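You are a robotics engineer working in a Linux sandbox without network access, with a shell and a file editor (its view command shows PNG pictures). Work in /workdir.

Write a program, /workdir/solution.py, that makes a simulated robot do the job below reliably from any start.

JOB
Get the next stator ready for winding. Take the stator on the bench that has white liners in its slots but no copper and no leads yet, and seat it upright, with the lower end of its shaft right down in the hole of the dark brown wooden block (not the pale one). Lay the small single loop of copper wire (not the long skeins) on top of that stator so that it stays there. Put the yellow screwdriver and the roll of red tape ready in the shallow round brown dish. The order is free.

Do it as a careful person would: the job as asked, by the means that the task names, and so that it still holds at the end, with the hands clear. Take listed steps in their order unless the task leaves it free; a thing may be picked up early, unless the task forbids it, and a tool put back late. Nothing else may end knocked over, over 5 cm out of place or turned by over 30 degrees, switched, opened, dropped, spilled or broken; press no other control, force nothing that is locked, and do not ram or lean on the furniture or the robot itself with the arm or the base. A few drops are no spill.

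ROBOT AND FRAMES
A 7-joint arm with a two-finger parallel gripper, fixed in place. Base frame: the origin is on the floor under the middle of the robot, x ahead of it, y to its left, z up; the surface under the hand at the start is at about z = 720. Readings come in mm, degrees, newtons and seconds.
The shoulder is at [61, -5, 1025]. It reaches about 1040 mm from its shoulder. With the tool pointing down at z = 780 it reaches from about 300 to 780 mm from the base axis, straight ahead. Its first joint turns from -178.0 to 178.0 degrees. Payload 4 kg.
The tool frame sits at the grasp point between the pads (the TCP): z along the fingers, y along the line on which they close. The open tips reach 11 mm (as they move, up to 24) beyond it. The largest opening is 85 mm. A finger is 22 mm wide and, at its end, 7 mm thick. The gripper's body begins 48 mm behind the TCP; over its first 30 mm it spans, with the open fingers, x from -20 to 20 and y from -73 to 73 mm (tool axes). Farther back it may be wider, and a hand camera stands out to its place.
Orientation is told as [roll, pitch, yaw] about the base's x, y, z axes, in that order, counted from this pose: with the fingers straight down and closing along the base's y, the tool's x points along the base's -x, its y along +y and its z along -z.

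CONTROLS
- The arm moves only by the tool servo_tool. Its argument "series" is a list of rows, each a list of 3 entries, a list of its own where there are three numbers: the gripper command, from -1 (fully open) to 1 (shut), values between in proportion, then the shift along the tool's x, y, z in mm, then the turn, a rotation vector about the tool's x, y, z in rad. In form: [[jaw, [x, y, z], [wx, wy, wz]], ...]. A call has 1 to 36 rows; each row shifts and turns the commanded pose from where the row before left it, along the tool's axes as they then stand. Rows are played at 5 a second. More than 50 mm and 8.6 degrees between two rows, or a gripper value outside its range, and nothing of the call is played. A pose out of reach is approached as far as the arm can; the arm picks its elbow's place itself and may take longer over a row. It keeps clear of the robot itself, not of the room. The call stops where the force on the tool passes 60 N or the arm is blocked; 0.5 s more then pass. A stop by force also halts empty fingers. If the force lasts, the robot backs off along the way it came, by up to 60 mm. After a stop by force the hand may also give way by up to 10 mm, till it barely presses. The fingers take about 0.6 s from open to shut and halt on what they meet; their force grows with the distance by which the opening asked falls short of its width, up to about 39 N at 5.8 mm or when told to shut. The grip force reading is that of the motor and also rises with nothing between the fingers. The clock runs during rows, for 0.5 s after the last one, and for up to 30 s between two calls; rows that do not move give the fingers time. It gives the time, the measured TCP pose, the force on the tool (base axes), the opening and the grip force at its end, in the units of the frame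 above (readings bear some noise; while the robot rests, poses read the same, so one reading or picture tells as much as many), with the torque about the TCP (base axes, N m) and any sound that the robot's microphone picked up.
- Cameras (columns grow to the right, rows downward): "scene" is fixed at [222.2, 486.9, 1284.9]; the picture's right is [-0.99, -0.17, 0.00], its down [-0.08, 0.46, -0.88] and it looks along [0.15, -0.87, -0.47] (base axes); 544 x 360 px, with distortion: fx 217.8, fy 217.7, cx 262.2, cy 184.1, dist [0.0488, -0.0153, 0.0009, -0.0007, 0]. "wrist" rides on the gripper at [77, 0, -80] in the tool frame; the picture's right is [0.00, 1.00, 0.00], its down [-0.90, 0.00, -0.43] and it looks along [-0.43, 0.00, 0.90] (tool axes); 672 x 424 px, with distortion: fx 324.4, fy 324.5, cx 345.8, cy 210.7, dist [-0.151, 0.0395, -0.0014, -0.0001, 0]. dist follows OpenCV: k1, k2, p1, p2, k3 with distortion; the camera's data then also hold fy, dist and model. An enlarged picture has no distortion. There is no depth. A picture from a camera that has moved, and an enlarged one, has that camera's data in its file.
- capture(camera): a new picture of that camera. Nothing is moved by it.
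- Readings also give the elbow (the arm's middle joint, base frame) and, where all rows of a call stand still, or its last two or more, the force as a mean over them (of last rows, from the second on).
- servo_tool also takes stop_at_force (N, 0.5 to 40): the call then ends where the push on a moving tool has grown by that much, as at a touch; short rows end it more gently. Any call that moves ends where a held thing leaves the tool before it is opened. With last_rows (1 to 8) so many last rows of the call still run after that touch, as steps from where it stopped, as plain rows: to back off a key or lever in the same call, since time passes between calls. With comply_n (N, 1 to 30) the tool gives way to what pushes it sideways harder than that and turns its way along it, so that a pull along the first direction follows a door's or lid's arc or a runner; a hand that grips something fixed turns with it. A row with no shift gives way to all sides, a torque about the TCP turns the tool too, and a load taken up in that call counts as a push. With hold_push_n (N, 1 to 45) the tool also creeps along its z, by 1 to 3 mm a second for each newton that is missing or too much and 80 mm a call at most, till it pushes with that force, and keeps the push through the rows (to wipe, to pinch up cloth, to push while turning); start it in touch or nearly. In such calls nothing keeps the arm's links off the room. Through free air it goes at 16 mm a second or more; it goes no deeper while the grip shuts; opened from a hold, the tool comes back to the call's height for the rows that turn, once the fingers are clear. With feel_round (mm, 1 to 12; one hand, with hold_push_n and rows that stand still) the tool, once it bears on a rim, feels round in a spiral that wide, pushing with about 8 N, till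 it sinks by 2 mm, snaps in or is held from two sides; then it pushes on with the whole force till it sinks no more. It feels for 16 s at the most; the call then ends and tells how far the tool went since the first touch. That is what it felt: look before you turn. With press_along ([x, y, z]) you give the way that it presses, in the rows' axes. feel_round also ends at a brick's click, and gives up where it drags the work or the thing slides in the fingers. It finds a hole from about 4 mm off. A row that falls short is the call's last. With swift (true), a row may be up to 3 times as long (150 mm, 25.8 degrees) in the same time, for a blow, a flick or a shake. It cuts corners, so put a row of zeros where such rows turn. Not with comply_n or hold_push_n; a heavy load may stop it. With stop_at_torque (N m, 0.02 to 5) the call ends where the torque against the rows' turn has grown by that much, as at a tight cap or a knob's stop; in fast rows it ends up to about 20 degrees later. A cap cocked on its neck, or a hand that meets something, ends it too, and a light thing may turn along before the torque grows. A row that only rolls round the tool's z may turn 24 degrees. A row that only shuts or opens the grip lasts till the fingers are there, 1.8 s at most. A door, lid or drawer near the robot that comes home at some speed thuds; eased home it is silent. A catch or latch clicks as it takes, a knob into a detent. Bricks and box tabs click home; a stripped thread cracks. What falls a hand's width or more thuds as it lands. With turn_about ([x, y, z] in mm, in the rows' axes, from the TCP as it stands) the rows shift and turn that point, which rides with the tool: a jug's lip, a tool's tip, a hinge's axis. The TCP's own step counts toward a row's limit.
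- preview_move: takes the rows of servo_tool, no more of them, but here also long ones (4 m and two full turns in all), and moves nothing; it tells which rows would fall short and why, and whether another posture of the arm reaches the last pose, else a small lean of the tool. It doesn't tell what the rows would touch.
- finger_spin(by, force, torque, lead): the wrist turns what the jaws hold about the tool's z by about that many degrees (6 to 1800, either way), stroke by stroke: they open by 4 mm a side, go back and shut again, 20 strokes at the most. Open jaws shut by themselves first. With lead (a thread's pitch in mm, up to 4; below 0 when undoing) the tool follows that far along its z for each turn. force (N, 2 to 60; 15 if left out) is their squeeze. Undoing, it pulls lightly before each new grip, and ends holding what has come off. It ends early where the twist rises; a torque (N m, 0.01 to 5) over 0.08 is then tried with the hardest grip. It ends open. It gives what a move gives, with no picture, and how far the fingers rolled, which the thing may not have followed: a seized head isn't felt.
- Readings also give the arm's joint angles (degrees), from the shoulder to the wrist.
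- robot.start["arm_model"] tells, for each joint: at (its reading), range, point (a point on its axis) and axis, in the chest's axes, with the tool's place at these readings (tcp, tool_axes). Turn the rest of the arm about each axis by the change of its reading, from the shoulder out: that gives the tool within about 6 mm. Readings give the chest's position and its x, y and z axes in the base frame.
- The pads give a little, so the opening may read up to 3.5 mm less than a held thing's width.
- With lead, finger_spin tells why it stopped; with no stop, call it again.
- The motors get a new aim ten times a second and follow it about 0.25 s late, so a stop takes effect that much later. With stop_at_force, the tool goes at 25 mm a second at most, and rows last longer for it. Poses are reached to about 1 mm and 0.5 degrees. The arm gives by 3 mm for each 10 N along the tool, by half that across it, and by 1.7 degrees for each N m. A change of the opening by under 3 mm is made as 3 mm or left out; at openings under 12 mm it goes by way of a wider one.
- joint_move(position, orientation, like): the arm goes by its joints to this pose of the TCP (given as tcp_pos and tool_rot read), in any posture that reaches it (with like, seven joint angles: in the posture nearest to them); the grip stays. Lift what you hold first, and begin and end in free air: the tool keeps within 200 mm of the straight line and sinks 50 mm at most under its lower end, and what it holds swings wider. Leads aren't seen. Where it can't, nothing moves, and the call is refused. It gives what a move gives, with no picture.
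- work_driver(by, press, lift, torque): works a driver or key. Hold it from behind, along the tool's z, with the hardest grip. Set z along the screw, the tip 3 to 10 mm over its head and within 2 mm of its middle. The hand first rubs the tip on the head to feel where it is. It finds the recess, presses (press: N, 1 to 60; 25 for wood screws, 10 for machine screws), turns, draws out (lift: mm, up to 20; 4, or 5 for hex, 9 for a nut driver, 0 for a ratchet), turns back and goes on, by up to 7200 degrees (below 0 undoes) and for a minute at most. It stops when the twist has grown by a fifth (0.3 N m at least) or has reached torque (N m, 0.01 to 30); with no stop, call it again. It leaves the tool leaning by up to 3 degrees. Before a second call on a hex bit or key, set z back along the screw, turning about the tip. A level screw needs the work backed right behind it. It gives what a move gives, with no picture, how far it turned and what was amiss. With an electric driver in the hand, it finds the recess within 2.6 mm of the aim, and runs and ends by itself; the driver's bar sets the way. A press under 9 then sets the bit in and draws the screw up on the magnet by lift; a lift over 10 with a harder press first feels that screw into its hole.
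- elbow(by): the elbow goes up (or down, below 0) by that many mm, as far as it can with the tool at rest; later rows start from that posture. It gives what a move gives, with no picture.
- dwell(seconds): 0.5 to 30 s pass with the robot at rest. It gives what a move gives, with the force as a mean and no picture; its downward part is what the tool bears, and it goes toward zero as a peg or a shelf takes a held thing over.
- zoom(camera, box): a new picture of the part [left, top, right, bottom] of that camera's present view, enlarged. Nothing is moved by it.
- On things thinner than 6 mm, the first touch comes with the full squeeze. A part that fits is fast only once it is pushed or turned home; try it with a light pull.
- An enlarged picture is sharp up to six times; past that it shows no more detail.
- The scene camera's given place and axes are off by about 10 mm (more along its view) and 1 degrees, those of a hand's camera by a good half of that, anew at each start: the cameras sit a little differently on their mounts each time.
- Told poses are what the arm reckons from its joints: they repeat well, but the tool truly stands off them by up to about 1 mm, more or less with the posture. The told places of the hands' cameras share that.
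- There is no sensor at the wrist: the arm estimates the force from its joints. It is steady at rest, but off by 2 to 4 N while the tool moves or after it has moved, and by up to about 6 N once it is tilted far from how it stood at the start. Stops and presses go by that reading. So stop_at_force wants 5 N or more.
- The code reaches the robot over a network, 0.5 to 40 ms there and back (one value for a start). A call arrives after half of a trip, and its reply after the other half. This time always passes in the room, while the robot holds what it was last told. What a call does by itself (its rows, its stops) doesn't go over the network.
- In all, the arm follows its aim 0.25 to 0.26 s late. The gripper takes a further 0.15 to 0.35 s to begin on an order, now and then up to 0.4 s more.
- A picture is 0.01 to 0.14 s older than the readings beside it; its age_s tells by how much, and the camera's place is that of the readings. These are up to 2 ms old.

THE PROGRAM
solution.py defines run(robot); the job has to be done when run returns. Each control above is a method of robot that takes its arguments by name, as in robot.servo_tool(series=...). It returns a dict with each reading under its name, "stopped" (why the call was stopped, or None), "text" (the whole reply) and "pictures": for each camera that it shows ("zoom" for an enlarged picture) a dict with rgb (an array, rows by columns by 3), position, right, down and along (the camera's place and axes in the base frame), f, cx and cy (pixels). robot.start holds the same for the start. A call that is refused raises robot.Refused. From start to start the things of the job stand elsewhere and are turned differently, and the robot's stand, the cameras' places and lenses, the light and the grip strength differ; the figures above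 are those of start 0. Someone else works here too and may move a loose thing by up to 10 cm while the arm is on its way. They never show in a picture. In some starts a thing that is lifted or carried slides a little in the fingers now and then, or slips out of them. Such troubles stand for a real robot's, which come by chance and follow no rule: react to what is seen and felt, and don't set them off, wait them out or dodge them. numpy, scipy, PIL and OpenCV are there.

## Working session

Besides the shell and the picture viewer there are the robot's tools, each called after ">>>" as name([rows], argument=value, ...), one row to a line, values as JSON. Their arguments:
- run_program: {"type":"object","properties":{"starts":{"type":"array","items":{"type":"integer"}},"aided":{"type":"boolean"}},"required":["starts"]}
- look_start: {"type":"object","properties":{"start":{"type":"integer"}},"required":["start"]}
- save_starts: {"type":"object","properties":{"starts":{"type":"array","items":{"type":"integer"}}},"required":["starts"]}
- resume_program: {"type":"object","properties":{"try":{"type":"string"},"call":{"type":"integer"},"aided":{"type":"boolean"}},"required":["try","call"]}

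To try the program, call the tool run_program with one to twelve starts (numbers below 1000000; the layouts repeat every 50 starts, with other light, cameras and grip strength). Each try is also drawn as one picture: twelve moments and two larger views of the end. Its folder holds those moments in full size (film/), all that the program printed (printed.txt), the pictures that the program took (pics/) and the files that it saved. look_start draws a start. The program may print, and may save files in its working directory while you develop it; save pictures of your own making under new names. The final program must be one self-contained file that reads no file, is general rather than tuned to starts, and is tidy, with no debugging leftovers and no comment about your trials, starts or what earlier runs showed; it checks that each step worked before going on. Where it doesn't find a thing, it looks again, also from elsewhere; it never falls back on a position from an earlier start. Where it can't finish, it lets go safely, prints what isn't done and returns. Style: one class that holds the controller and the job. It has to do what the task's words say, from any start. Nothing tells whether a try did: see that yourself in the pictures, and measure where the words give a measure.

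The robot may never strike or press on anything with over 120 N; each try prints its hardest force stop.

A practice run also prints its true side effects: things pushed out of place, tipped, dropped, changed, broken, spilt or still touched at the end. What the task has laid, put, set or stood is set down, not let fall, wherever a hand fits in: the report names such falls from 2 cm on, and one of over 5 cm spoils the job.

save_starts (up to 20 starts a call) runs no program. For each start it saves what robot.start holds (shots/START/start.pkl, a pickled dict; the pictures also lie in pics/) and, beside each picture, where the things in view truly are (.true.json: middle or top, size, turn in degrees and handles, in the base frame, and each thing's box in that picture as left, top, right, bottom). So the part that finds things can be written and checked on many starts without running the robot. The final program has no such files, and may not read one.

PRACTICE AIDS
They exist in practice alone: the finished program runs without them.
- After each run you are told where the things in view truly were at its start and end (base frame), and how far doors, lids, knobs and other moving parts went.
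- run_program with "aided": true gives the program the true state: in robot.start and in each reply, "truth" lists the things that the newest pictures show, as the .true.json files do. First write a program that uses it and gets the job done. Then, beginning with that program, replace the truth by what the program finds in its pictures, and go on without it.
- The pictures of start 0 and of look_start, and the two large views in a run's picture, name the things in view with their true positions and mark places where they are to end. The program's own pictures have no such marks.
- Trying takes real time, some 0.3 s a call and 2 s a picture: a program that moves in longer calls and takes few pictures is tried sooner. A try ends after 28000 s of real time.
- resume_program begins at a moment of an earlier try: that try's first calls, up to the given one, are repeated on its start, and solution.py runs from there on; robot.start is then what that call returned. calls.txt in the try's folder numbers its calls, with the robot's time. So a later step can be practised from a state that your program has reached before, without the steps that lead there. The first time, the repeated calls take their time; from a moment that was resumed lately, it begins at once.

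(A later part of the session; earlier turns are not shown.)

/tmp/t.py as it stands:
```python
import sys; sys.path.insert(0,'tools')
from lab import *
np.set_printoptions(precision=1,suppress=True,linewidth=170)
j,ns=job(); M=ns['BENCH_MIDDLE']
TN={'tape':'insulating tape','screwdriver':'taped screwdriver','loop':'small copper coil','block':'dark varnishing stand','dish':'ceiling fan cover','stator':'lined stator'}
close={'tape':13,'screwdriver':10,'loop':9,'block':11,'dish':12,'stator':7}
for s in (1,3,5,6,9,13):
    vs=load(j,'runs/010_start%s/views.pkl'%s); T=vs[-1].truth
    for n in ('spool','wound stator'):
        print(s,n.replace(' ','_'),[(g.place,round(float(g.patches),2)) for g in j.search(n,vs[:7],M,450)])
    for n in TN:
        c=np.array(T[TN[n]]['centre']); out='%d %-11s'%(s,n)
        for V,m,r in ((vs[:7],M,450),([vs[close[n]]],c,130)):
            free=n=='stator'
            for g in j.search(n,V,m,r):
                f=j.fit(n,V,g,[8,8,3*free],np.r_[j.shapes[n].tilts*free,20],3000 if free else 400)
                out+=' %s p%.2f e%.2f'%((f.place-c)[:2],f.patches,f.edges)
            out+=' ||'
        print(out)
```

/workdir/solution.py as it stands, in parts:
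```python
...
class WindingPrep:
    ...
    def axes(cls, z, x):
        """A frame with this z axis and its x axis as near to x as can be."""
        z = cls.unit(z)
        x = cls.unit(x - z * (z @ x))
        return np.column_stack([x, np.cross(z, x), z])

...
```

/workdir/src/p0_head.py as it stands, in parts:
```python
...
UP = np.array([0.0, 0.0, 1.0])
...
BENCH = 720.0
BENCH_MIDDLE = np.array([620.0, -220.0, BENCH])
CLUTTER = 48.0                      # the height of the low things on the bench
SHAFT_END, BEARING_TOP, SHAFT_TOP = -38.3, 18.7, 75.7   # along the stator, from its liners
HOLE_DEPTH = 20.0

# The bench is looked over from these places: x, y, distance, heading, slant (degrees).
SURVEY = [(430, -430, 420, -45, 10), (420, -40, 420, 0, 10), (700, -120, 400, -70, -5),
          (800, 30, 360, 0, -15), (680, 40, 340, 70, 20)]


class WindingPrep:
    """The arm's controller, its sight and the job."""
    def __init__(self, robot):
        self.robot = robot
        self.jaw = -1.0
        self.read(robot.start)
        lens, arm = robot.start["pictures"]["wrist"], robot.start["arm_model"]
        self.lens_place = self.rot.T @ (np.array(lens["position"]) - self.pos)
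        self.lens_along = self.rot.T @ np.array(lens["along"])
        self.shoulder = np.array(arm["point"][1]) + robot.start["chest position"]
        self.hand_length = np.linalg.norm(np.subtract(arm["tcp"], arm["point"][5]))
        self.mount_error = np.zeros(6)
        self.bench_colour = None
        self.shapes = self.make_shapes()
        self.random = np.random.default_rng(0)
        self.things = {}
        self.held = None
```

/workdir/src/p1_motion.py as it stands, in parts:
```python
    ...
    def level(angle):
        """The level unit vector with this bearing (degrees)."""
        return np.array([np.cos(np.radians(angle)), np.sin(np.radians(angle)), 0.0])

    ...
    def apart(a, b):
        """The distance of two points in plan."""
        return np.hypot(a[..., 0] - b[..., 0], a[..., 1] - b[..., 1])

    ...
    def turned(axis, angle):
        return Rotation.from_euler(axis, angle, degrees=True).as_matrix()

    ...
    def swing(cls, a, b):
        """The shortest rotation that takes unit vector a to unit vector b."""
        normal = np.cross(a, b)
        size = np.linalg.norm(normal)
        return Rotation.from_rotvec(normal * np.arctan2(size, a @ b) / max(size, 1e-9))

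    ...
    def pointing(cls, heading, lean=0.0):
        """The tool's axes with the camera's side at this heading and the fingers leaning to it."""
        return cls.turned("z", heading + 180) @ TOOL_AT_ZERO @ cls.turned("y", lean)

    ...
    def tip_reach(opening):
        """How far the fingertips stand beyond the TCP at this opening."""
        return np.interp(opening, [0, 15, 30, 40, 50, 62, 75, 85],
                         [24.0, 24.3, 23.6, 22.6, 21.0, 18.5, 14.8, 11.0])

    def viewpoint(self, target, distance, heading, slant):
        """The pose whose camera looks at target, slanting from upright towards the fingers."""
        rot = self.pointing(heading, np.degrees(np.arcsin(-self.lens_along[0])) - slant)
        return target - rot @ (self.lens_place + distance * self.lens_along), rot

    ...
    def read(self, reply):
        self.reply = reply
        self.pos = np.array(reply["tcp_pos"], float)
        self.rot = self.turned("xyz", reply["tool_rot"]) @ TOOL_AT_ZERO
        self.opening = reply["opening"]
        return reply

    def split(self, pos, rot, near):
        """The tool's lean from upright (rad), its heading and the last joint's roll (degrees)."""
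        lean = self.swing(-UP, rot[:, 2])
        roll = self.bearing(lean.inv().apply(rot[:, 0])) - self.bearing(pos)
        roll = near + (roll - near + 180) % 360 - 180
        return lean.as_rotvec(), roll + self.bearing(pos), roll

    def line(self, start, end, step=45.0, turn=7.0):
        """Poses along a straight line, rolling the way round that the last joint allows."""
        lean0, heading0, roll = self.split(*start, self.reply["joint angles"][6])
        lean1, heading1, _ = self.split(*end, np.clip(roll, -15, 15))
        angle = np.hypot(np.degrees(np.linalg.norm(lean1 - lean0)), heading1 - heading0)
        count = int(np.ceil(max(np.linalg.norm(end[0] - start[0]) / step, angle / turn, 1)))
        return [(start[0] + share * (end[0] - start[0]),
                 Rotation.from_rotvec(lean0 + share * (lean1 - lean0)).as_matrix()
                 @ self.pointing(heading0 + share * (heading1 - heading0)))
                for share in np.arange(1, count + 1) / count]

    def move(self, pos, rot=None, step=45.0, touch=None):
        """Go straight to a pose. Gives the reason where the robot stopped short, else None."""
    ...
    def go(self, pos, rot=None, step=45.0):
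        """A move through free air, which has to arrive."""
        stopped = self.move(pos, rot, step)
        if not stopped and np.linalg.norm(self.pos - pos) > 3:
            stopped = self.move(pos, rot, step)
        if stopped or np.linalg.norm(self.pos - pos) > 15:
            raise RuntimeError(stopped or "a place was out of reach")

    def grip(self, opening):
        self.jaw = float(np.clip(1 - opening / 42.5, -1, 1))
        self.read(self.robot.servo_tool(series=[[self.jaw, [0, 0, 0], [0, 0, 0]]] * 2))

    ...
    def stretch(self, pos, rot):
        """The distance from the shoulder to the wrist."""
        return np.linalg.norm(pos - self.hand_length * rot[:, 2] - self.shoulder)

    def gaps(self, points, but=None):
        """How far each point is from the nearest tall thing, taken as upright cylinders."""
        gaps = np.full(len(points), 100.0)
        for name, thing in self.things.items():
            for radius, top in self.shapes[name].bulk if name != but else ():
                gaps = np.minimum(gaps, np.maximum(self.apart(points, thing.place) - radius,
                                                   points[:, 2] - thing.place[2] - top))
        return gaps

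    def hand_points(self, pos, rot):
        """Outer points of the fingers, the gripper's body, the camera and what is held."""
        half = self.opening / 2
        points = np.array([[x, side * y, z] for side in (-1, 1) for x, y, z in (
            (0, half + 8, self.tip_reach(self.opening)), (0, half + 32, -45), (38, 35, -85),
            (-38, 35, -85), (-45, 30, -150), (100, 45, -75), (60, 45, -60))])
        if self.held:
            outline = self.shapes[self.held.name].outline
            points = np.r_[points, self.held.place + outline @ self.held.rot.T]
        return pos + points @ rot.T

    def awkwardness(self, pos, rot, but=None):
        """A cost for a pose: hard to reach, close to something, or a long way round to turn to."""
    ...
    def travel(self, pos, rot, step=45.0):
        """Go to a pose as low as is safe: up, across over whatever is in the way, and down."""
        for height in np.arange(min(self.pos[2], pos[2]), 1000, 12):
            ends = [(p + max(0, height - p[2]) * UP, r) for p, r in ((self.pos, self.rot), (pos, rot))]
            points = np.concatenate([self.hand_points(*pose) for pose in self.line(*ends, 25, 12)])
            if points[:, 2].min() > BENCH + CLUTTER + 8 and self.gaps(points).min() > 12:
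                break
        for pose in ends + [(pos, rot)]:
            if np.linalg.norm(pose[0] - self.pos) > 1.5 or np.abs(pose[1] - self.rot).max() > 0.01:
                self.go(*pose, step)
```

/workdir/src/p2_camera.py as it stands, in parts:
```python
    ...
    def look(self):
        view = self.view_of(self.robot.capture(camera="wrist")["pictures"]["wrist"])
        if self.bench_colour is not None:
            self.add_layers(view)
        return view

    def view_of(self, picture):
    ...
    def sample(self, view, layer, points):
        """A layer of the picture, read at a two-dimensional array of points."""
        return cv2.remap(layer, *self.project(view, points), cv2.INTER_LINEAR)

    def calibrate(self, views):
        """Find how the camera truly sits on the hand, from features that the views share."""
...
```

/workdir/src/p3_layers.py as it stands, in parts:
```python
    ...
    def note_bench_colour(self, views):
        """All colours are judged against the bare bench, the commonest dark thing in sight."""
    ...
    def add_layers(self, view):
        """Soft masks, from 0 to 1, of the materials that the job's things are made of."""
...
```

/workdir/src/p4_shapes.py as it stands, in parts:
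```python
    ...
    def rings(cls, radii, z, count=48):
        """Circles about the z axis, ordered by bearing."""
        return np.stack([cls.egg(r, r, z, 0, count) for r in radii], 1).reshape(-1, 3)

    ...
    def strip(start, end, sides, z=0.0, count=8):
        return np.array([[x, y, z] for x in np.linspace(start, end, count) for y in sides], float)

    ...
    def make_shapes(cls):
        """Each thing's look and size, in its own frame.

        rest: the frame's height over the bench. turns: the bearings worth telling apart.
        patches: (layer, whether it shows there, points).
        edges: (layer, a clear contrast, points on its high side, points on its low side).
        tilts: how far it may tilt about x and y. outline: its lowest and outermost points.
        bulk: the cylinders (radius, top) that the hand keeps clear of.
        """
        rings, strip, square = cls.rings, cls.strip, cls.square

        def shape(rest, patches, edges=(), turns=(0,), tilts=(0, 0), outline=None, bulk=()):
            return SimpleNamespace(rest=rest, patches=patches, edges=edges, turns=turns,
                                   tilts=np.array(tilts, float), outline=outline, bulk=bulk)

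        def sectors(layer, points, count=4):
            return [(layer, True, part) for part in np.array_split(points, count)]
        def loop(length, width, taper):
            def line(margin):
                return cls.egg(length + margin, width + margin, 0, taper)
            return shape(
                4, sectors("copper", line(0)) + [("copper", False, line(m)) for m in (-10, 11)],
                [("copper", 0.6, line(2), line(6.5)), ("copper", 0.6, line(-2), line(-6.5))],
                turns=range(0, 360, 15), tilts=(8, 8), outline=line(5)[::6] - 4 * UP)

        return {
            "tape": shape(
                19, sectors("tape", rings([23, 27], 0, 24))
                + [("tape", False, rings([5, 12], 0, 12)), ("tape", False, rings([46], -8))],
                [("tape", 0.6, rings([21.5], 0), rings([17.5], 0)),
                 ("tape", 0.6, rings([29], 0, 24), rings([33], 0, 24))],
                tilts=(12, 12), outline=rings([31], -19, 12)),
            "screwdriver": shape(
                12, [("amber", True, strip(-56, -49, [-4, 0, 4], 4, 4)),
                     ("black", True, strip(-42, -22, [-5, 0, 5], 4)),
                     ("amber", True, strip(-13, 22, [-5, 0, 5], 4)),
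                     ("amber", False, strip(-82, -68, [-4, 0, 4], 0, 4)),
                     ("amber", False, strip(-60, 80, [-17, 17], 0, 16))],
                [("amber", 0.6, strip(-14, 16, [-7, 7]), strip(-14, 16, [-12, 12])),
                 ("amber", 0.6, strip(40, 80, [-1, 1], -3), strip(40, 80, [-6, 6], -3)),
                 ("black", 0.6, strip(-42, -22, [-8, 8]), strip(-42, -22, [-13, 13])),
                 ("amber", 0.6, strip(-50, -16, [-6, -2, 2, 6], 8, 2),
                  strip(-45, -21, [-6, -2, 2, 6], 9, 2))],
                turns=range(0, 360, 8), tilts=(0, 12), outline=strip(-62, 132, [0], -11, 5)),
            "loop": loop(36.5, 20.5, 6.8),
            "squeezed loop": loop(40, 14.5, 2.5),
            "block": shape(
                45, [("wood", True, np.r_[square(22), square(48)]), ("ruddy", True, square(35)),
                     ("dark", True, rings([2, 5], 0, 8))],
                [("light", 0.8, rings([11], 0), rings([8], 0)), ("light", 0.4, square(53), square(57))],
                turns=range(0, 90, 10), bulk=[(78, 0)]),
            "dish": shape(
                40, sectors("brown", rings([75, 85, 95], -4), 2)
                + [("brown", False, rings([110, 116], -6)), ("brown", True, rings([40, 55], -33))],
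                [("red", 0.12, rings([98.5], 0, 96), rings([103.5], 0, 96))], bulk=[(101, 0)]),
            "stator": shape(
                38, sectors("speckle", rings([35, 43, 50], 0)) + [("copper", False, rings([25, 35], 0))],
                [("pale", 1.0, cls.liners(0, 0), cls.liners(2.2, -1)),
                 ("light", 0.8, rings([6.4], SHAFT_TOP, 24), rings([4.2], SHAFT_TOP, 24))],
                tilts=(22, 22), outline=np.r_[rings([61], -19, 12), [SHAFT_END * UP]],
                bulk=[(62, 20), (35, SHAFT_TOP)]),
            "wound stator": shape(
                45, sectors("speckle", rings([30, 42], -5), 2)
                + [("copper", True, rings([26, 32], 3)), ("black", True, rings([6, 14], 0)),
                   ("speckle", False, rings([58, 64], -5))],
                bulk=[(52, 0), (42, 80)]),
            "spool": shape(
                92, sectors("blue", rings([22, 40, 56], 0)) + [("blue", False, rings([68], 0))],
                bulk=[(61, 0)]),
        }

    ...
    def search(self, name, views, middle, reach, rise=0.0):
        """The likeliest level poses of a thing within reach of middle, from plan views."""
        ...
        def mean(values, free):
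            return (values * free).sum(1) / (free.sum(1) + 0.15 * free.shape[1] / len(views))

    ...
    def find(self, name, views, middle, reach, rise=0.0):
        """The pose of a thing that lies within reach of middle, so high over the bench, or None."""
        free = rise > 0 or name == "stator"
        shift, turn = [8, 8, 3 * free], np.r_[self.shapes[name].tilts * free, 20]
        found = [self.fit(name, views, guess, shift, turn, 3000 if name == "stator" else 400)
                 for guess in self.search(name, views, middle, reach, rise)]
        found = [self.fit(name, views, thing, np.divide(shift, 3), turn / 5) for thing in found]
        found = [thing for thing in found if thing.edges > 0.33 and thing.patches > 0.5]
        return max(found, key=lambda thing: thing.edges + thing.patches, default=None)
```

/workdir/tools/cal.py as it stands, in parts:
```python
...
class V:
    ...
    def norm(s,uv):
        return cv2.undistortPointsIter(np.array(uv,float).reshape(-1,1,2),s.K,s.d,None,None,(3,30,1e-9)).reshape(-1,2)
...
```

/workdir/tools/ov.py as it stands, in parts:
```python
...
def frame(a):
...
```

```bash
cd /workdir; python3 - <<'E'
s=open('/workdir/src/p0_head.py').read()
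s=s.replace("BENCH_MIDDLE = np.array([620.0, -220.0, BENCH])\n","BENCH_MIDDLE, BENCH_REACH = np.array([620.0, -190.0, BENCH]), 500.0\n")
s=s.replace('''HOLE_DEPTH = 20.0
''','''HOLE_DEPTH = 20.0

# Where each thing belongs, and how much higher it lies there than on the bench.
HOMES = {"tape": ("dish", 6), "screwdriver": ("dish", 18), "stator": ("block", 25),
         "loop": ("stator", 66)}
''').replace("        self.held = None\n","        self.held = None\n        self.view = None\n")
open('/workdir/src/p0_head.py','w').write(s)

s=open('/workdir/src/p2_camera.py').read()
s=s.replace('''        view = self.view_of(self.robot.capture(camera="wrist")["pictures"]["wrist"])
        if self.bench_colour is not None:
            self.add_layers(view)
        return view
''','''        self.view = self.view_of(self.robot.capture(camera="wrist")["pictures"]["wrist"])
        if self.bench_colour is not None:
            self.add_layers(self.view)
        return self.view
''')
open('/workdir/src/p2_camera.py','w').write(s)

s=open('/workdir/src/p1_motion.py').read()
s=s.replace('''        """How far each point is from the nearest tall thing, taken as upright cylinders."""''','''        """How far each point is from the nearest known thing, taken as upright cylinders."""''')
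s=s.replace('''            for radius, top in self.shapes[name].bulk if name != but else ():
                gaps = np.minimum(gaps, np.maximum(self.apart(points, thing.place) - radius,
                                                   points[:, 2] - thing.place[2] - top))
''','''            for x, z, radius in self.shapes[name].bulk if name != but else ():
                top = thing.place + thing.rot @ [x, 0, z]
                gaps = np.minimum(gaps, np.maximum(self.apart(points, top) - radius, points[:, 2] - top[2]))
''')
open('/workdir/src/p1_motion.py','w').write(s)

s=open('/workdir/src/p4_shapes.py').read()
s=s.replace('''        tilts: how far it may tilt about x and y. outline: its lowest and outermost points.
        bulk: the cylinders (radius, top) that the hand keeps clear of.
''','''        play: how far a fit may turn it about its axes. outline: its lowest, outermost points.
        bulk: the cylinders that the hand keeps clear of, as x and z of the top, and radius.
''')
s=s.replace("tilts=(0, 0), outline","play=(0, 0, 0), outline").replace("tilts=np.array(tilts, float)","play=np.array(play, float)")
s=s.replace("tilts=(8, 8)","play=(8, 8, 15)").replace("tilts=(12, 12), outline=rings([31], -19, 12))","play=(12, 12, 0), outline=rings([31], -19, 12), bulk=[(0, 0, 31)])")
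s=s.replace("tilts=(0, 12), outline=strip(-62, 132, [0], -11, 5))","play=(0, 12, 10), outline=strip(-62, 132, [0], -11, 12),\n                bulk=[(x, 10, 14) for x in range(-50, 130, 20)])")
s=s.replace("turns=range(0, 90, 10), bulk=[(78, 0)]","turns=range(0, 90, 10), play=(0, 0, 10), bulk=[(0, 0, 78)]").replace("bulk=[(101, 0)]","bulk=[(0, 0, 101)]")
s=s.replace("tilts=(22, 22)","play=(22, 22, 20)").replace("bulk=[(62, 20), (35, SHAFT_TOP)]","bulk=[(0, 20, 62), (0, SHAFT_TOP, 25)]")
s=s.replace("bulk=[(52, 0), (42, 80)]","bulk=[(0, 0, 52), (0, 80, 45)]").replace("bulk=[(61, 0)]","bulk=[(0, 0, 61)]")
s=s.replace('''("speckle", False, rings([58, 64], -5))],''','''("speckle", False, rings([58, 64], -5)), ("black", False, rings([62, 70], -20))],''')
s=s.replace("np.r_[self.shapes[name].tilts * free, 20]","self.shapes[name].play * [free, free, 1]")
open('/workdir/src/p4_shapes.py','w').write(s)
E
cat > src/p5_job.py <<'E'

    # ------------------------------------------------------------------ looking for things

    def look_over_bench(self):
        views = []
        for x, y, distance, heading, slant in SURVEY:
            self.travel(*self.viewpoint(np.array([x, y, BENCH]), distance, heading, slant))
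            views.append(self.look())
        return views

    def survey(self):
        """Look over the bench, calibrate the camera and note where everything lies."""
        views = [self.view_of(self.robot.start["pictures"]["wrist"])]
        side = np.sign(self.reply["joint angles"][6])
        self.travel(*self.viewpoint(np.array([600.0, -60.0, BENCH]), 420, side * 120, 25))
        views += [self.look()] + self.look_over_bench()
        self.calibrate(views)
        self.note_bench_colour(views)
        for view in views:
            self.add_layers(view)
        for name in ("spool", "wound stator"):
            for thing in self.search(name, views, BENCH_MIDDLE, BENCH_REACH)[:1]:
                if thing.patches > 0.45:
                    self.things[name] = thing
        for name in ("dish", "block", *HOMES):
            self.note(name, views, BENCH_MIDDLE, BENCH_REACH)

    def note(self, name, views, middle, reach):
        """Look for a thing in these views, on the bench or where it belongs, and remember it."""
        found = [self.find(name, views, middle, reach)]
        home, rise = HOMES.get(name, (None, 0))
        if home in self.things and self.apart(self.things[home].place, middle) < reach + 60:
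            found.append(self.find(name, views, self.things[home].place, 70, rise))
        found = [thing for thing in found if thing]
        if found:
            self.things[name] = max(found, key=lambda thing: thing.edges + thing.patches)
        return bool(found)

    def overlook(self, target, distance):
        """Take a picture of a place from wherever is handiest."""
        poses = [(abs(slant - 10) * 0.4, self.viewpoint(target, distance, heading, slant))
                 for heading in range(0, 360, 20) for slant in (25, 10, -5, -20)]
        self.travel(*min(poses, key=lambda p: p[0] + self.awkwardness(*p[1]))[1])
        return self.look()

    def locate(self, name):
        """Find a thing afresh, with an empty hand: where it last was, then all over the bench."""
        self.grip(85)
        if name in self.things:
            last = self.things[name].place
            for distance in (270, 400):
                if self.note(name, [self.overlook(last, distance)], last, distance * 0.55):
                    return self.things[name]
        views = self.look_over_bench()
        for some in [views] + [[view] for view in views]:
            if self.note(name, some, BENCH_MIDDLE, BENCH_REACH):
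                last = self.things[name].place
                if self.note(name, [self.overlook(last, 270)], last, 130):
                    return self.things[name]
        self.things.pop(name, None)
        raise RuntimeError(f"the {name} is not to be found")

    def hover(self, name, plan):
        """Go to where plan(thing) says and look, till the thing is seen to stay put.

        The plan gives the pose to look from, and the pose to go on to, which is returned.
        """
        for _ in range(5):
            last = self.things[name]
            self.travel(*plan(last)[0])
            self.check_hold(self.look())
            if self.note(name, [self.view], last.place, 130):
                if self.apart(self.things[name].place, last.place) < 12:
                    return plan(self.things[name])[1]
            elif self.held:
                self.find_while_carrying(name)
            else:
                self.locate(name)
        raise RuntimeError(f"the {name} was not seen to lie still")

    def find_while_carrying(self, name):
        """Look for a thing from higher up and to either side, without tilting what is held."""
        last, pos = self.things[name].place, self.pos
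        for side in (0, 90, -90):
            self.travel(pos + 80 * UP + side * self.rot[:, 1], self.rot)
            if self.note(name, [self.look()], last, 150):
                return
        raise RuntimeError(f"the {name} is not to be seen")

    # ------------------------------------------------------------------ holding things

    def take(self, name, shape=None):
        """Note that the hand now holds this thing, how, and where it came from."""
        thing = self.things.pop(name)
        self.held = SimpleNamespace(
            name=name, shape=shape or name, place=self.rot.T @ (thing.place - self.pos),
            rot=self.rot.T @ thing.rot, width=self.opening, source=(self.pos, self.rot))

    def in_hand(self):
        """Where the held thing is, in the base frame."""
        return SimpleNamespace(place=self.pos + self.rot @ self.held.place,
                               rot=self.rot @ self.held.rot)

    def tool_for(self, place, rot):
        """The tool's pose that brings the held thing to this pose."""
        tool = rot @ self.held.rot.T
        return place - tool @ self.held.place, tool

    def check_hold(self, view=None):
        """Make sure that a held thing is still in the hand; with a view, see how it now sits."""
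        if self.held and self.opening < self.held.width - 6:
            raise RuntimeError(f"the {self.held.name} has slipped out of the fingers")
        if self.held and view:
            play = self.shapes[self.held.shape].play
            seen = self.fit(self.held.shape, [view], self.in_hand(), [6, 6, 6], play * 0.6, 1500)
            seen = self.fit(self.held.shape, [view], seen, [2, 2, 2], play * 0.15)
            if seen.edges < 0.22:
                raise RuntimeError(f"the {self.held.name} is not seen where it was held")
            self.held.place = self.rot.T @ (seen.place - self.pos)
            self.held.rot = self.rot.T @ seen.rot

    def release(self, wider, back):
        """Open the fingers a little and draw them back from the thing, which stays where it is."""
        self.grip(self.held.width + wider)
        self.things[self.held.name] = self.in_hand()
        self.held = None
        self.go(self.pos + back, step=15)

    def recover(self):
        """After trouble: put back what is still held, and get the hand clear."""
        if self.held:
            self.read(self.robot.dwell(seconds=1))
            if self.opening > self.held.width - 6:
                pos, rot = self.held.source
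                try:
                    self.travel(pos + 40 * UP, rot, step=25)
                except RuntimeError:
                    pos, rot = np.r_[self.pos[:2], pos[2]], self.rot
                self.move(pos, rot, step=4, touch=6)
            self.grip(self.held.width + 20)
            thing = self.things[self.held.name] = self.in_hand()
            thing.place[2] = BENCH + self.shapes[self.held.name].rest
            self.held = None
        elif self.opening < 70:
            self.grip(self.opening + 15)
        self.move(self.pos - 50 * self.rot[:, 2] + 20 * UP, step=15)

    def hover_to_pinch(self, name, headings, along, height, width):
        """Hover over a flat thing and give the pose for a grip from above.

        The fingertips come to stand along the thing's x axis and so high over the bench.
        """
        def poses(thing, heading, lean):
            rot = self.pointing(self.bearing(thing.rot[:, 0]) + heading, lean)
            tips = thing.place + along * thing.rot[:, 0]
            tips[2] += height - self.shapes[name].rest + 11 * abs(rot[2, 0])
            pos = tips - self.tip_reach(width) * rot[:, 2]
            return (pos - 65 * rot[:, 2], rot), (pos, rot)

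        def plan(thing):
            options = [(abs(lean) * 2, poses(thing, heading, lean))
                       for heading in headings for lean in range(-28, 29, 4)]
            return min(options, key=lambda o: o[0] + self.awkwardness(*o[1][1], but=name))[1]

        self.grip(85)
        return self.hover(name, plan)

    def close_in(self, name, pose, opening, width):
        """Bring the fingers round a rigid thing and grip it."""
        self.grip(opening)
        self.go(pose[0] - 40 * pose[1][:, 2], pose[1], step=15)
        if self.move(*pose, step=5, touch=9) and np.linalg.norm(self.pos - pose[0]) > 4:
            raise RuntimeError(f"the fingers met something at the {name}")
        self.grip(0)
        if abs(self.opening - width) > 6:
            raise RuntimeError(f"the fingers missed the {name}")
        self.take(name)

    def lower(self, pos, rot, clear, past):
        """Lower the held thing from clear above a pose till it touches, or is past the pose.

        Gives how far above the pose it has stopped.
        """
        self.go(pos + clear * UP, rot, step=10)
        self.check_hold()
        self.move(pos - past * UP, rot, step=3, touch=6)
        self.check_hold()
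        return self.pos[2] - pos[2]

    # ------------------------------------------------------------------ the job's steps

    def lay_in_dish(self, offsets, pitch, wider):
        """Lift the held thing and set it down in the dish, where there is the most room.

        It lies at one of the offsets from the middle, along and across its x axis, which
        is tilted up by pitch.
        """
        name = self.held.name
        height = BENCH + self.shapes[name].rest + HOMES[name][1]

        def plan(dish):
            poses = [self.tool_for(np.r_[dish.place[:2], height] + self.turned("z", bearing) @ [*offset, 0],
                                   self.turned("z", bearing) @ self.turned("y", -pitch))
                     for bearing in range(0, 360, 15) for offset in offsets]
            pos, rot = min(poses, key=lambda pose: self.awkwardness(*pose, but="dish"))
            return (pos + 70 * UP, rot), (pos, rot)

        self.go(self.pos + 30 * UP, step=10)
        for _ in range(3):
            if self.lower(*self.hover("dish", plan), clear=25, past=2) < 12:
                return self.release(wider, 60 * UP)
        raise RuntimeError(f"the {name} doesn't go down into the dish")

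    def put_tape_in_dish(self):
        pos, rot = self.hover_to_pinch("tape", range(0, 360, 15), along=0, height=6, width=61)
        self.things["tape"].rot = self.turned("z", self.bearing(rot[:, 0]))
        self.close_in("tape", (pos, rot), opening=85, width=61)
        self.lay_in_dish([(50, 0), (-50, 0)], pitch=0, wider=10)

    def put_screwdriver_in_dish(self):
        pose = self.hover_to_pinch("screwdriver", (0, 180), along=0, height=4, width=19)
        self.close_in("screwdriver", pose, opening=44, width=19)
        self.lay_in_dish([(-12, 18), (-12, -18)], pitch=8, wider=14)

    def plan_stator_grip(self, stator):
        """Take the shaft from the side and above, which keeps the heavy load near the shoulder."""
        axis = stator.rot[:, 2]
        pos, lean = stator.place + 50 * axis, self.swing(UP, axis).as_matrix()
        rot = min((lean @ self.pointing(heading, 55) for heading in range(0, 360, 5)),
                  key=lambda r: self.awkwardness(pos, r, "stator") + max(0, self.stretch(pos, r) - 600))
        return (pos - 60 * rot[:, 2] + 35 * UP, rot), (pos, rot)

    def draw_stator_out(self):
        """Far out the arm can't bear the whole stator, so it rises as it is drawn in."""
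        start = self.pos[2]
        for count in range(1, 15):
            disc = self.in_hand().place
            if np.hypot(*disc[:2]) < 780 and self.gaps(disc[None])[0] > 85:
                break
            inward = self.bearing(-disc)

            def merit(turn):
                ahead = disc + np.outer([20, 40], self.level(inward + turn))
                return np.minimum(self.gaps(ahead), 80).sum() - abs(turn) * 0.15

            way = self.level(inward + max(range(-70, 71, 5), key=merit))
            self.move(np.r_[self.pos[:2], start + min(4 + 2 * count, 20)] + 20 * way, step=7)
            self.check_hold()
        self.held.source = np.r_[self.pos[:2], start], self.rot
        self.go(np.r_[self.pos[:2], start + 35], step=10)

    def plan_seating(self, block):
        """The pose with the shaft down in the hole, and one beside it from which the hole shows."""
        place = block.place - (HOLE_DEPTH + SHAFT_END) * UP
        rot = self.in_hand().rot
        upright = self.swing(rot[:, 2], UP).as_matrix() @ rot
        options = []
        for turn in range(0, 360, 10):
            pos, tool = self.tool_for(place, self.turned("z", turn) @ upright)
            for side in (-125, 125):
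                aside = pos + (HOLE_DEPTH + 22) * UP + self.turned("z", self.bearing(tool[:, 2])) @ [-80, side, 0]
                cost = (self.awkwardness(pos, tool, "block") + self.awkwardness(aside, tool, "block")
                        + max(0, 360 - self.stretch(pos, tool)) + 0.3 * self.apart(aside, BENCH_MIDDLE))
                options.append((cost, (aside, tool), (pos, tool)))
        return min(options, key=lambda option: option[0])[1:]

    def seat_stator(self):
        if "block" not in self.things:
            self.locate("block")
        self.locate("stator")
        self.grip(50)
        self.close_in("stator", self.hover("stator", self.plan_stator_grip), opening=50, width=15)
        self.draw_stator_out()
        for _ in range(4):
            pos, rot = self.hover("block", self.plan_seating)
            self.go(pos + (HOLE_DEPTH + 15) * UP, rot, step=25)
            self.check_hold(self.look())
            rot = self.in_hand().rot
            pose = self.tool_for(self.things["block"].place - (HOLE_DEPTH + SHAFT_END) * UP,
                                 self.swing(rot[:, 2], UP).as_matrix() @ rot)
            if abs(self.lower(*pose, clear=HOLE_DEPTH + 6, past=9)) < 5:
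                return self.release(30, 40 * UP - 50 * self.rot[:, 2])
            self.go(pose[0] + (HOLE_DEPTH + 22) * UP, step=10)
        raise RuntimeError("the shaft doesn't go into the hole")

    def touch_bench(self, pos):
        """Lower the fingertips onto the bench, which is expected at this place of the TCP."""
        for _ in range(3):
            self.move(pos - 6 * UP, step=2, touch=5)
            if self.pos[2] < pos[2] + 3:
                return
        raise RuntimeError("the fingers don't get down to the bench")

    def lay_loop(self):
        """Squeeze the loop from outside, so that it stays level, and lower it over the shaft."""
        def plan(stator):
            place = stator.place + (BEARING_TOP + 5) * UP
            rot = self.in_hand().rot
            pos, tool = min((self.tool_for(place, self.turned("z", turn) @ rot) for turn in range(0, 360, 15)),
                            key=lambda pose: self.awkwardness(*pose, but="stator"))
            return (pos + (SHAFT_TOP + 5) * UP, tool), (pos, tool)

        if not self.in_place("stator"):
            raise RuntimeError("the loop has to wait for the stator")
        pos, rot = self.hover_to_pinch("loop", (0, 180), along=-5, height=-1, width=64)
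        pos[2] = BENCH + 1 + self.tip_reach(64) * -rot[2, 2] + 11 * abs(rot[2, 0])
        self.grip(64)
        self.go(pos - 10 * rot[:, 2], rot, step=15)
        self.touch_bench(pos)
        self.go(self.pos + 6 * UP)
        self.grip(48)
        self.touch_bench(pos - (self.tip_reach(48) - self.tip_reach(64)) * rot[:, 2])
        self.grip(38)
        self.take("loop", "squeezed loop")
        self.go(self.pos + 30 * UP, step=6)
        self.check_hold(self.look())
        if self.lower(*self.hover("stator", plan), clear=SHAFT_TOP - BEARING_TOP + 5, past=0) > 8:
            self.go(self.pos + 70 * UP, step=10)
            raise RuntimeError("the loop doesn't go down over the shaft")
        self.release(28, 75 * UP)

    # ------------------------------------------------------------------ the whole job

    def in_place(self, name):
        """Whether a thing, as last seen, is where it belongs."""
        thing, home = self.things.get(name), self.things.get(HOMES[name][0])
        if thing is None or home is None:
            return False
        if name == "stator":
            end = thing.place + SHAFT_END * thing.rot[:, 2]
            return (thing.rot[2, 2] > np.cos(np.radians(6)) and self.apart(end, home.place) < 130
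                    and abs(end[2] - home.place[2] + HOLE_DEPTH) < 8)
        if name == "loop":
            return self.apart(thing.place, home.place) < 35 and thing.place[2] > home.place[2] - 5
        return self.apart(thing.place, home.place) < 65

    def loop_lies_on(self, stator):
        """Whether the last picture shows copper all round the stator's shaft."""
        points = stator.place + self.rings(np.arange(19, 52, 1.5), 5, 60)
        copper = self.sample(self.view, self.view.layers["copper"], points.reshape(6, -1, 3))
        self.dev_copper = copper.prod(axis=-1).mean(axis=1)
        return np.sum(copper.prod(axis=-1).mean(axis=1) > 0.04) >= 4

    def confirm(self, name):
        """Look whether a thing is where it belongs; where it isn't, find it."""
        if name == "stator":
            self.locate(name)
        else:
            home = self.locate(HOMES[name][0])
            if name == "loop" and self.loop_lies_on(home):
                self.things[name] = SimpleNamespace(place=home.place, rot=home.rot)
            elif not self.note(name, [self.view], home.place, 100):
                self.locate(name)
        return self.in_place(name)

    def see_to(self, name, step):
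        """Carry out a step till it is seen to have worked."""
        for attempt in range(5):
            try:
                if attempt or name not in self.things or HOMES[name][0] not in self.things:
                    if self.confirm(name):
                        return True
                step()
                if self.confirm(name):
                    return True
            except RuntimeError as trouble:
                print(f"With the {name}: {trouble}.")
                self.recover()
        return False

    def work(self):
        steps = {"tape": self.put_tape_in_dish, "screwdriver": self.put_screwdriver_in_dish,
                 "stator": self.seat_stator, "loop": self.lay_loop}
        self.survey()
        undone = [name for name, step in steps.items() if not self.see_to(name, step)]
        print("Not in place: " + ", ".join(undone) + "." if undone else "The job is done.")


def run(robot):
    WindingPrep(robot).work()
E
sed -i 's/outline = self.shapes\[self.held.name\].outline/outline = self.shapes[self.held.shape].outline/' src/p1_motion.py
cat > src/dev.py <<'E'


# ---- development wrapper
import pickle, sys, time, traceback
np.set_printoptions(precision=1, suppress=True, linewidth=200)
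TN={'tape':'insulating tape','screwdriver':'taped screwdriver','loop':'small copper coil','block':'dark varnishing stand','dish':'ceiling fan cover','stator':'lined stator'}
class Spy:
    def __init__(s, robot): s.r=robot; s.n=0; s.start=robot.start; s.Refused=robot.Refused; s.T={}; s.note(robot.start)
    def note(s,r):
        for t in r.get('truth') or []:
            o=s.T.get(t['name']); s.T[t['name']]=t
            if o and 'centre' in t and np.linalg.norm(np.subtract(o['centre'],t['centre']))>3: print('      truth',t['name'],t['centre'],t.get('yaw'),t.get('tilt'))
    def __getattr__(s,k):
        def f(**a):
            r=getattr(s.r,k)(**a); s.n+=1
            if k=='capture': s.note(r)
            else:
                print('  #%d %s t=%.0f'%(s.n,k[:5],r['time_s']),np.array(r['tcp_pos']),np.array(r['tool_rot']).round(),'op',r['opening'],'F',np.array(r['ft_force']),'q',np.array(r['joint angles']).round().astype(int),r['stopped'] or '', *[l for l in r['text'].split('\n') if 'ound' in l or 'heard' in l])
            return r
        return f
class Dev(WindingPrep):
    saved=[]
    def look(s):
        v=super().look(); k=SimpleNamespace(**{a:b for a,b in vars(v).items() if a not in('free','layers')}); k.truth=dict(s.robot.T); k.label=sys._getframe(1).f_code.co_name; k.held=s.held and SimpleNamespace(**vars(s.held)); s.saved.append(k)
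        print('  #%d LOOK %d'%(s.robot.n,len(s.saved)-1),k.label); return v
    def view_of(s,p):
        v=super().view_of(p)
        if not s.saved: k=SimpleNamespace(**{a:b for a,b in vars(v).items() if a!='free'}); k.truth=dict(s.robot.T); k.label='start'; k.held=None; s.saved.append(k)
        return v
    def note(s,name,views,m,r):
        ok=super().note(name,views,m,r); t=s.things.get(name)
        print('NOTE',name,ok and (t.place,'yaw %.0f tilt %.1f p%.2f e%.2f'%(s.bearing(t.rot[:,0]),np.degrees(np.arccos(min(1,t.rot[2,2]))),t.patches,t.edges))); return ok
    def fit(s,*a,**k):
        s.last_fit=super().fit(*a,**k); return s.last_fit
    def check_hold(s,view=None):
        if s.held and view: p,r=s.held.place,s.held.rot
        try: super().check_hold(view)
        finally:
            if s.held and view: print('HOLD',s.held.name,s.held.place,'moved',s.held.place-p,'turned',np.degrees(Rotation.from_matrix(s.held.rot@r.T).as_rotvec()),'e%.2f p%.2f'%(s.last_fit.edges,s.last_fit.patches))
    def lower(s,*a,**k):
        d=super().lower(*a,**k); print('LOWER %.1f'%d); return d
    def confirm(s,name):
        ok=super().confirm(name); print('CONFIRM',name,ok,getattr(s,'dev_copper',np.zeros(0))*100 if name=='loop' else ''); return ok
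    def survey(s):
        super().survey(); print('CAL',s.mount_error,s.bench_colour*10,[(n,s.things[n].place,round(float(s.things[n].patches),2)) for n in ('spool','wound stator') if n in s.things])
def run(robot):
    j=Dev(Spy(robot))
    try: j.work()
    except Exception: traceback.print_exc(file=sys.stdout)
    finally: pickle.dump((j.mount_error,j.saved),open('views.pkl','wb'))
E
cat > tools/build.sh <<'E'
#!/bin/sh
cd /workdir
cat src/p[0-9]*.py > solution.py
[ "$1" = dev ] && cat src/dev.py >> solution.py
python3 -c "import ast;ast.parse(open('solution.py').read())" && wc -l solution.py
E
chmod +x tools/build.sh; tools/build.sh dev
sed -i "s/np.r_\[j.shapes\[n\].tilts\*free,20\]/j.shapes[n].play*[free,free,1]/; s/450/500/g" /tmp/t.py; python3 /tmp/t.py | sort -k2,2 -s | grep -E "spool|wound"
```

```text
972 solution.py
1 spool [(array([885., 155., 812.]), 0.84), (array([862.5, 142.5, 812. ]), 0.7), (array([905., 140., 812.]), 0.67)]
3 spool [(array([885. , 152.5, 812. ]), 0.86), (array([910., 150., 812.]), 0.7), (array([860. , 147.5, 812. ]), 0.7)]
5 spool [(array([885. , 152.5, 812. ]), 0.87), (array([860. , 147.5, 812. ]), 0.69), (array([910. , 152.5, 812. ]), 0.68)]
6 spool [(array([885., 250., 812.]), 0.88), (array([900., 270., 812.]), 0.69), (array([860., 245., 812.]), 0.66)]
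9 spool [(array([885. , 152.5, 812. ]), 0.85), (array([860., 145., 812.]), 0.69), (array([900. , 172.5, 812. ]), 0.66)]
13 spool [(array([887.5, 202.5, 812. ]), 0.85), (array([862.5, 200. , 812. ]), 0.67), (array([880. , 177.5, 812. ]), 0.64)]
1 wound_stator [(array([815. , -72.5, 765. ]), 0.64), (array([1030., -270.,  765.]), 0.49), (array([ 330. , -117.5,  765. ]), 0.48)]
3 wound_stator [(array([820. , -82.5, 765. ]), 0.6), (array([1017.5, -270. ,  765. ]), 0.5), (array([ 352.5, -122.5,  765. ]), 0.47)]
5 wound_stator [(array([817.5, -75. , 765. ]), 0.56), (array([ 367.5, -145. ,  765. ]), 0.51), (array([1085. , -322.5,  765. ]), 0.51)]
6 wound_stator [(array([820.,  25., 765.]), 0.56), (array([347.5, -65. , 765. ]), 0.49), (array([1090., -300.,  765.]), 0.49)]
9 wound_stator [(array([817.5, -70. , 765. ]), 0.6), (array([ 292.5, -277.5,  765. ]), 0.51), (array([1072.5,   65. ,  765. ]), 0.5)]
13 wound_stator [(array([817.5, -30. , 765. ]), 0.58), (array([335., -85., 765.]), 0.48), (array([ 317.5, -105. ,  765. ]), 0.46)]
```

>>> run_program(starts=[1], aided=true)

```text
start 1: the program ran to its end; ended at 0 s after 0 calls; force stops 0; side effects: none; picture: runs/011_start1/film.png
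truly, at the start (base frame, mm): taped screwdriver middle [706.0, -168.0, 729.0], turned 21.0 degrees; ceiling fan cover middle [307.0, -127.0, 740.0], turned 30.0 degrees; insulating tape middle [357.0, -460.0, 729.0], turned 96.0 degrees; lined stator middle [909.0, 33.0, 776.0], turned -81.0 degrees; dark varnishing stand bore top [430.0, 80.0, 744.0], turned -90.0 degrees; small copper coil middle [714.0, -34.0, 723.0]; dark varnishing stand middle [430.0, 80.0, 742.0], turned -90.0 degrees
truly, at the end (base frame, mm): taped screwdriver middle [706.0, -168.0, 729.0], turned 21.0 degrees; ceiling fan cover middle [307.0, -127.0, 740.0], turned 30.0 degrees; insulating tape middle [357.0, -460.0, 729.0], turned 96.0 degrees; lined stator middle [909.0, 33.0, 776.0], turned -81.0 degrees; dark varnishing stand bore top [430.0, 80.0, 744.0], turned -90.0 degrees; small copper coil middle [714.0, -34.0, 723.0]; dark varnishing stand middle [430.0, 80.0, 742.0], turned -90.0 degrees
Traceback (most recent call last):
  File "solution.py", line 970, in run
    try: j.work()
         ~~~~~~^^
  File "solution.py", line 916, in work
    self.survey()
    ~~~~~~~~~~~^^
  File "solution.py", line 967, in survey
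    super().survey(); print('CAL',s.mount_error,s.bench_colour*10,[(n,s.things[n].place,round(float(s.things[n].patches),2)) for n in ('spool','wound stator') if n in s.things])
    ~~~~~~~~~~~~~~^^
  File "solution.py", line 557, in survey
    self.travel(*self.viewpoint(np.array([600.0, -60.0, BENCH]), 420, side * 120, 25))
    ~~~~~~~~~~~^^^^^^^^^^^^^^^^^^^^^^^^^^^^^^^^^^^^^^^^^^^^^^^^^^^^^^^^^^^^^^^^^^^^^^^
  File "solution.py", line 193, in travel
    for pose in ends + [(pos, rot)]:
                ^^^^
UnboundLocalError: cannot access local variable 'ends' where it is not associated with a value
```

```bash
cd /workdir; python3 - <<'E'
s=open('/workdir/src/p1_motion.py').read()
s=s.replace("for height in np.arange(min(self.pos[2], pos[2]), 1000, 12):","for height in min(self.pos[2], pos[2]) + np.arange(0, 200, 12):")
open('/workdir/src/p1_motion.py','w').write(s)
s=open('/workdir/src/dev.py').read()
s=s.replace("class Spy:","LOG=open('log.txt','w'); say=print\ndef print(*a):\n    say(*a,file=LOG,flush=True)\n    if isinstance(a[0],str) and a[0].split()[0] in('With','Not','The'): say(*a)\nclass Spy:")
open('/workdir/src/dev.py','w').write(s)
E
tools/build.sh dev
```

```text
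976 solution.py
```

>>> run_program(starts=[1], aided=true)

```text
start 1: the program ran to its end; ended at 345 s after 213 calls; force stops 0; side effects: none; picture: runs/012_start1/film.png
truly, at the start (base frame, mm): taped screwdriver middle [706.0, -168.0, 729.0], turned 21.0 degrees; ceiling fan cover middle [307.0, -127.0, 740.0], turned 30.0 degrees; insulating tape middle [357.0, -460.0, 729.0], turned 96.0 degrees; lined stator middle [909.0, 33.0, 776.0], turned -81.0 degrees; dark varnishing stand bore top [430.0, 80.0, 744.0], turned -90.0 degrees; small copper coil middle [714.0, -34.0, 723.0]; dark varnishing stand middle [430.0, 80.0, 742.0], turned -90.0 degrees
truly, at the end (base frame, mm): taped screwdriver middle [280.0, -117.0, 751.0], turned -167.0 degrees; ceiling fan cover middle [307.0, -128.0, 740.0], turned 30.0 degrees; insulating tape middle [295.0, -167.0, 733.0], turned 99.0 degrees; lined stator middle [432.0, 80.0, 802.0], turned 5.0 degrees; small copper coil middle [613.0, -32.0, 723.0]; woven sack middle [757.0, -93.0, 721.0], its own corners [[537.0, 196.0, 721.0], [558.0, -381.0, 722.0], [982.0, -398.0, 721.0], [995.0, 216.0, 721.0]], 100% lying open; flowered oilcloth middle [761.0, -107.0, 720.0], its own corners [[549.0, 185.0, 720.0], [566.0, -407.0, 720.0], [978.0, -413.0, 720.0], [985.0, 194.0, 720.0]], 100% lying open; half-wound stator middle [820.0, -68.0, 778.0], turned -91.0 degrees; stator lead middle [826.0, -62.0, 826.0]; stator bearing middle [432.0, 80.0, 799.0], turned to 0.0 degrees (shut 0.0, open 360.0); pliers handle middle [756.0, -221.0, 730.0], turned to -0.0 degrees (shut 0.0, open 32.0); dark varnishing stand middle [430.0, 80.0, 742.0], turned -90.0 degrees; pliers middle [775.0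, -236.0, 730.0], turned 38.0 degrees; pipe drift middle [842.0, -219.0, 729.0], turned -9.0 degrees; tool drawer middle [410.0, -101.0, 586.0], slid to 0.0 (shut 0.0, open 320.0); blue wire spool middle [891.0, 154.0, 766.0], turned -86.0 degrees
truly, parts that move: pliers handle turns from 0 (shut) to 32 (open) degrees: -0 at the start, -0 to -0 on the way, -0 at the end; stator bearing turns from 0 (shut) to 360 (open) degrees: 0 at the start, 0 to 0 on the way, 0 at the end; tape drawer slides from 0 (shut) to 320 (open) mm: 0 at the start, 0 to 0 on the way, 0 at the end; tool drawer slides from 0 (shut) to 320 (open) mm: 0 at the start, 0 to 0 on the way, 0 at the end
With the loop: the loop is not seen where it was held.
With the loop: the loop is not seen where it was held.
With the loop: the loop is not seen where it was held.
With the loop: the loop is not seen where it was held.
With the loop: the loop is not seen where it was held.
Not in place: loop.
```

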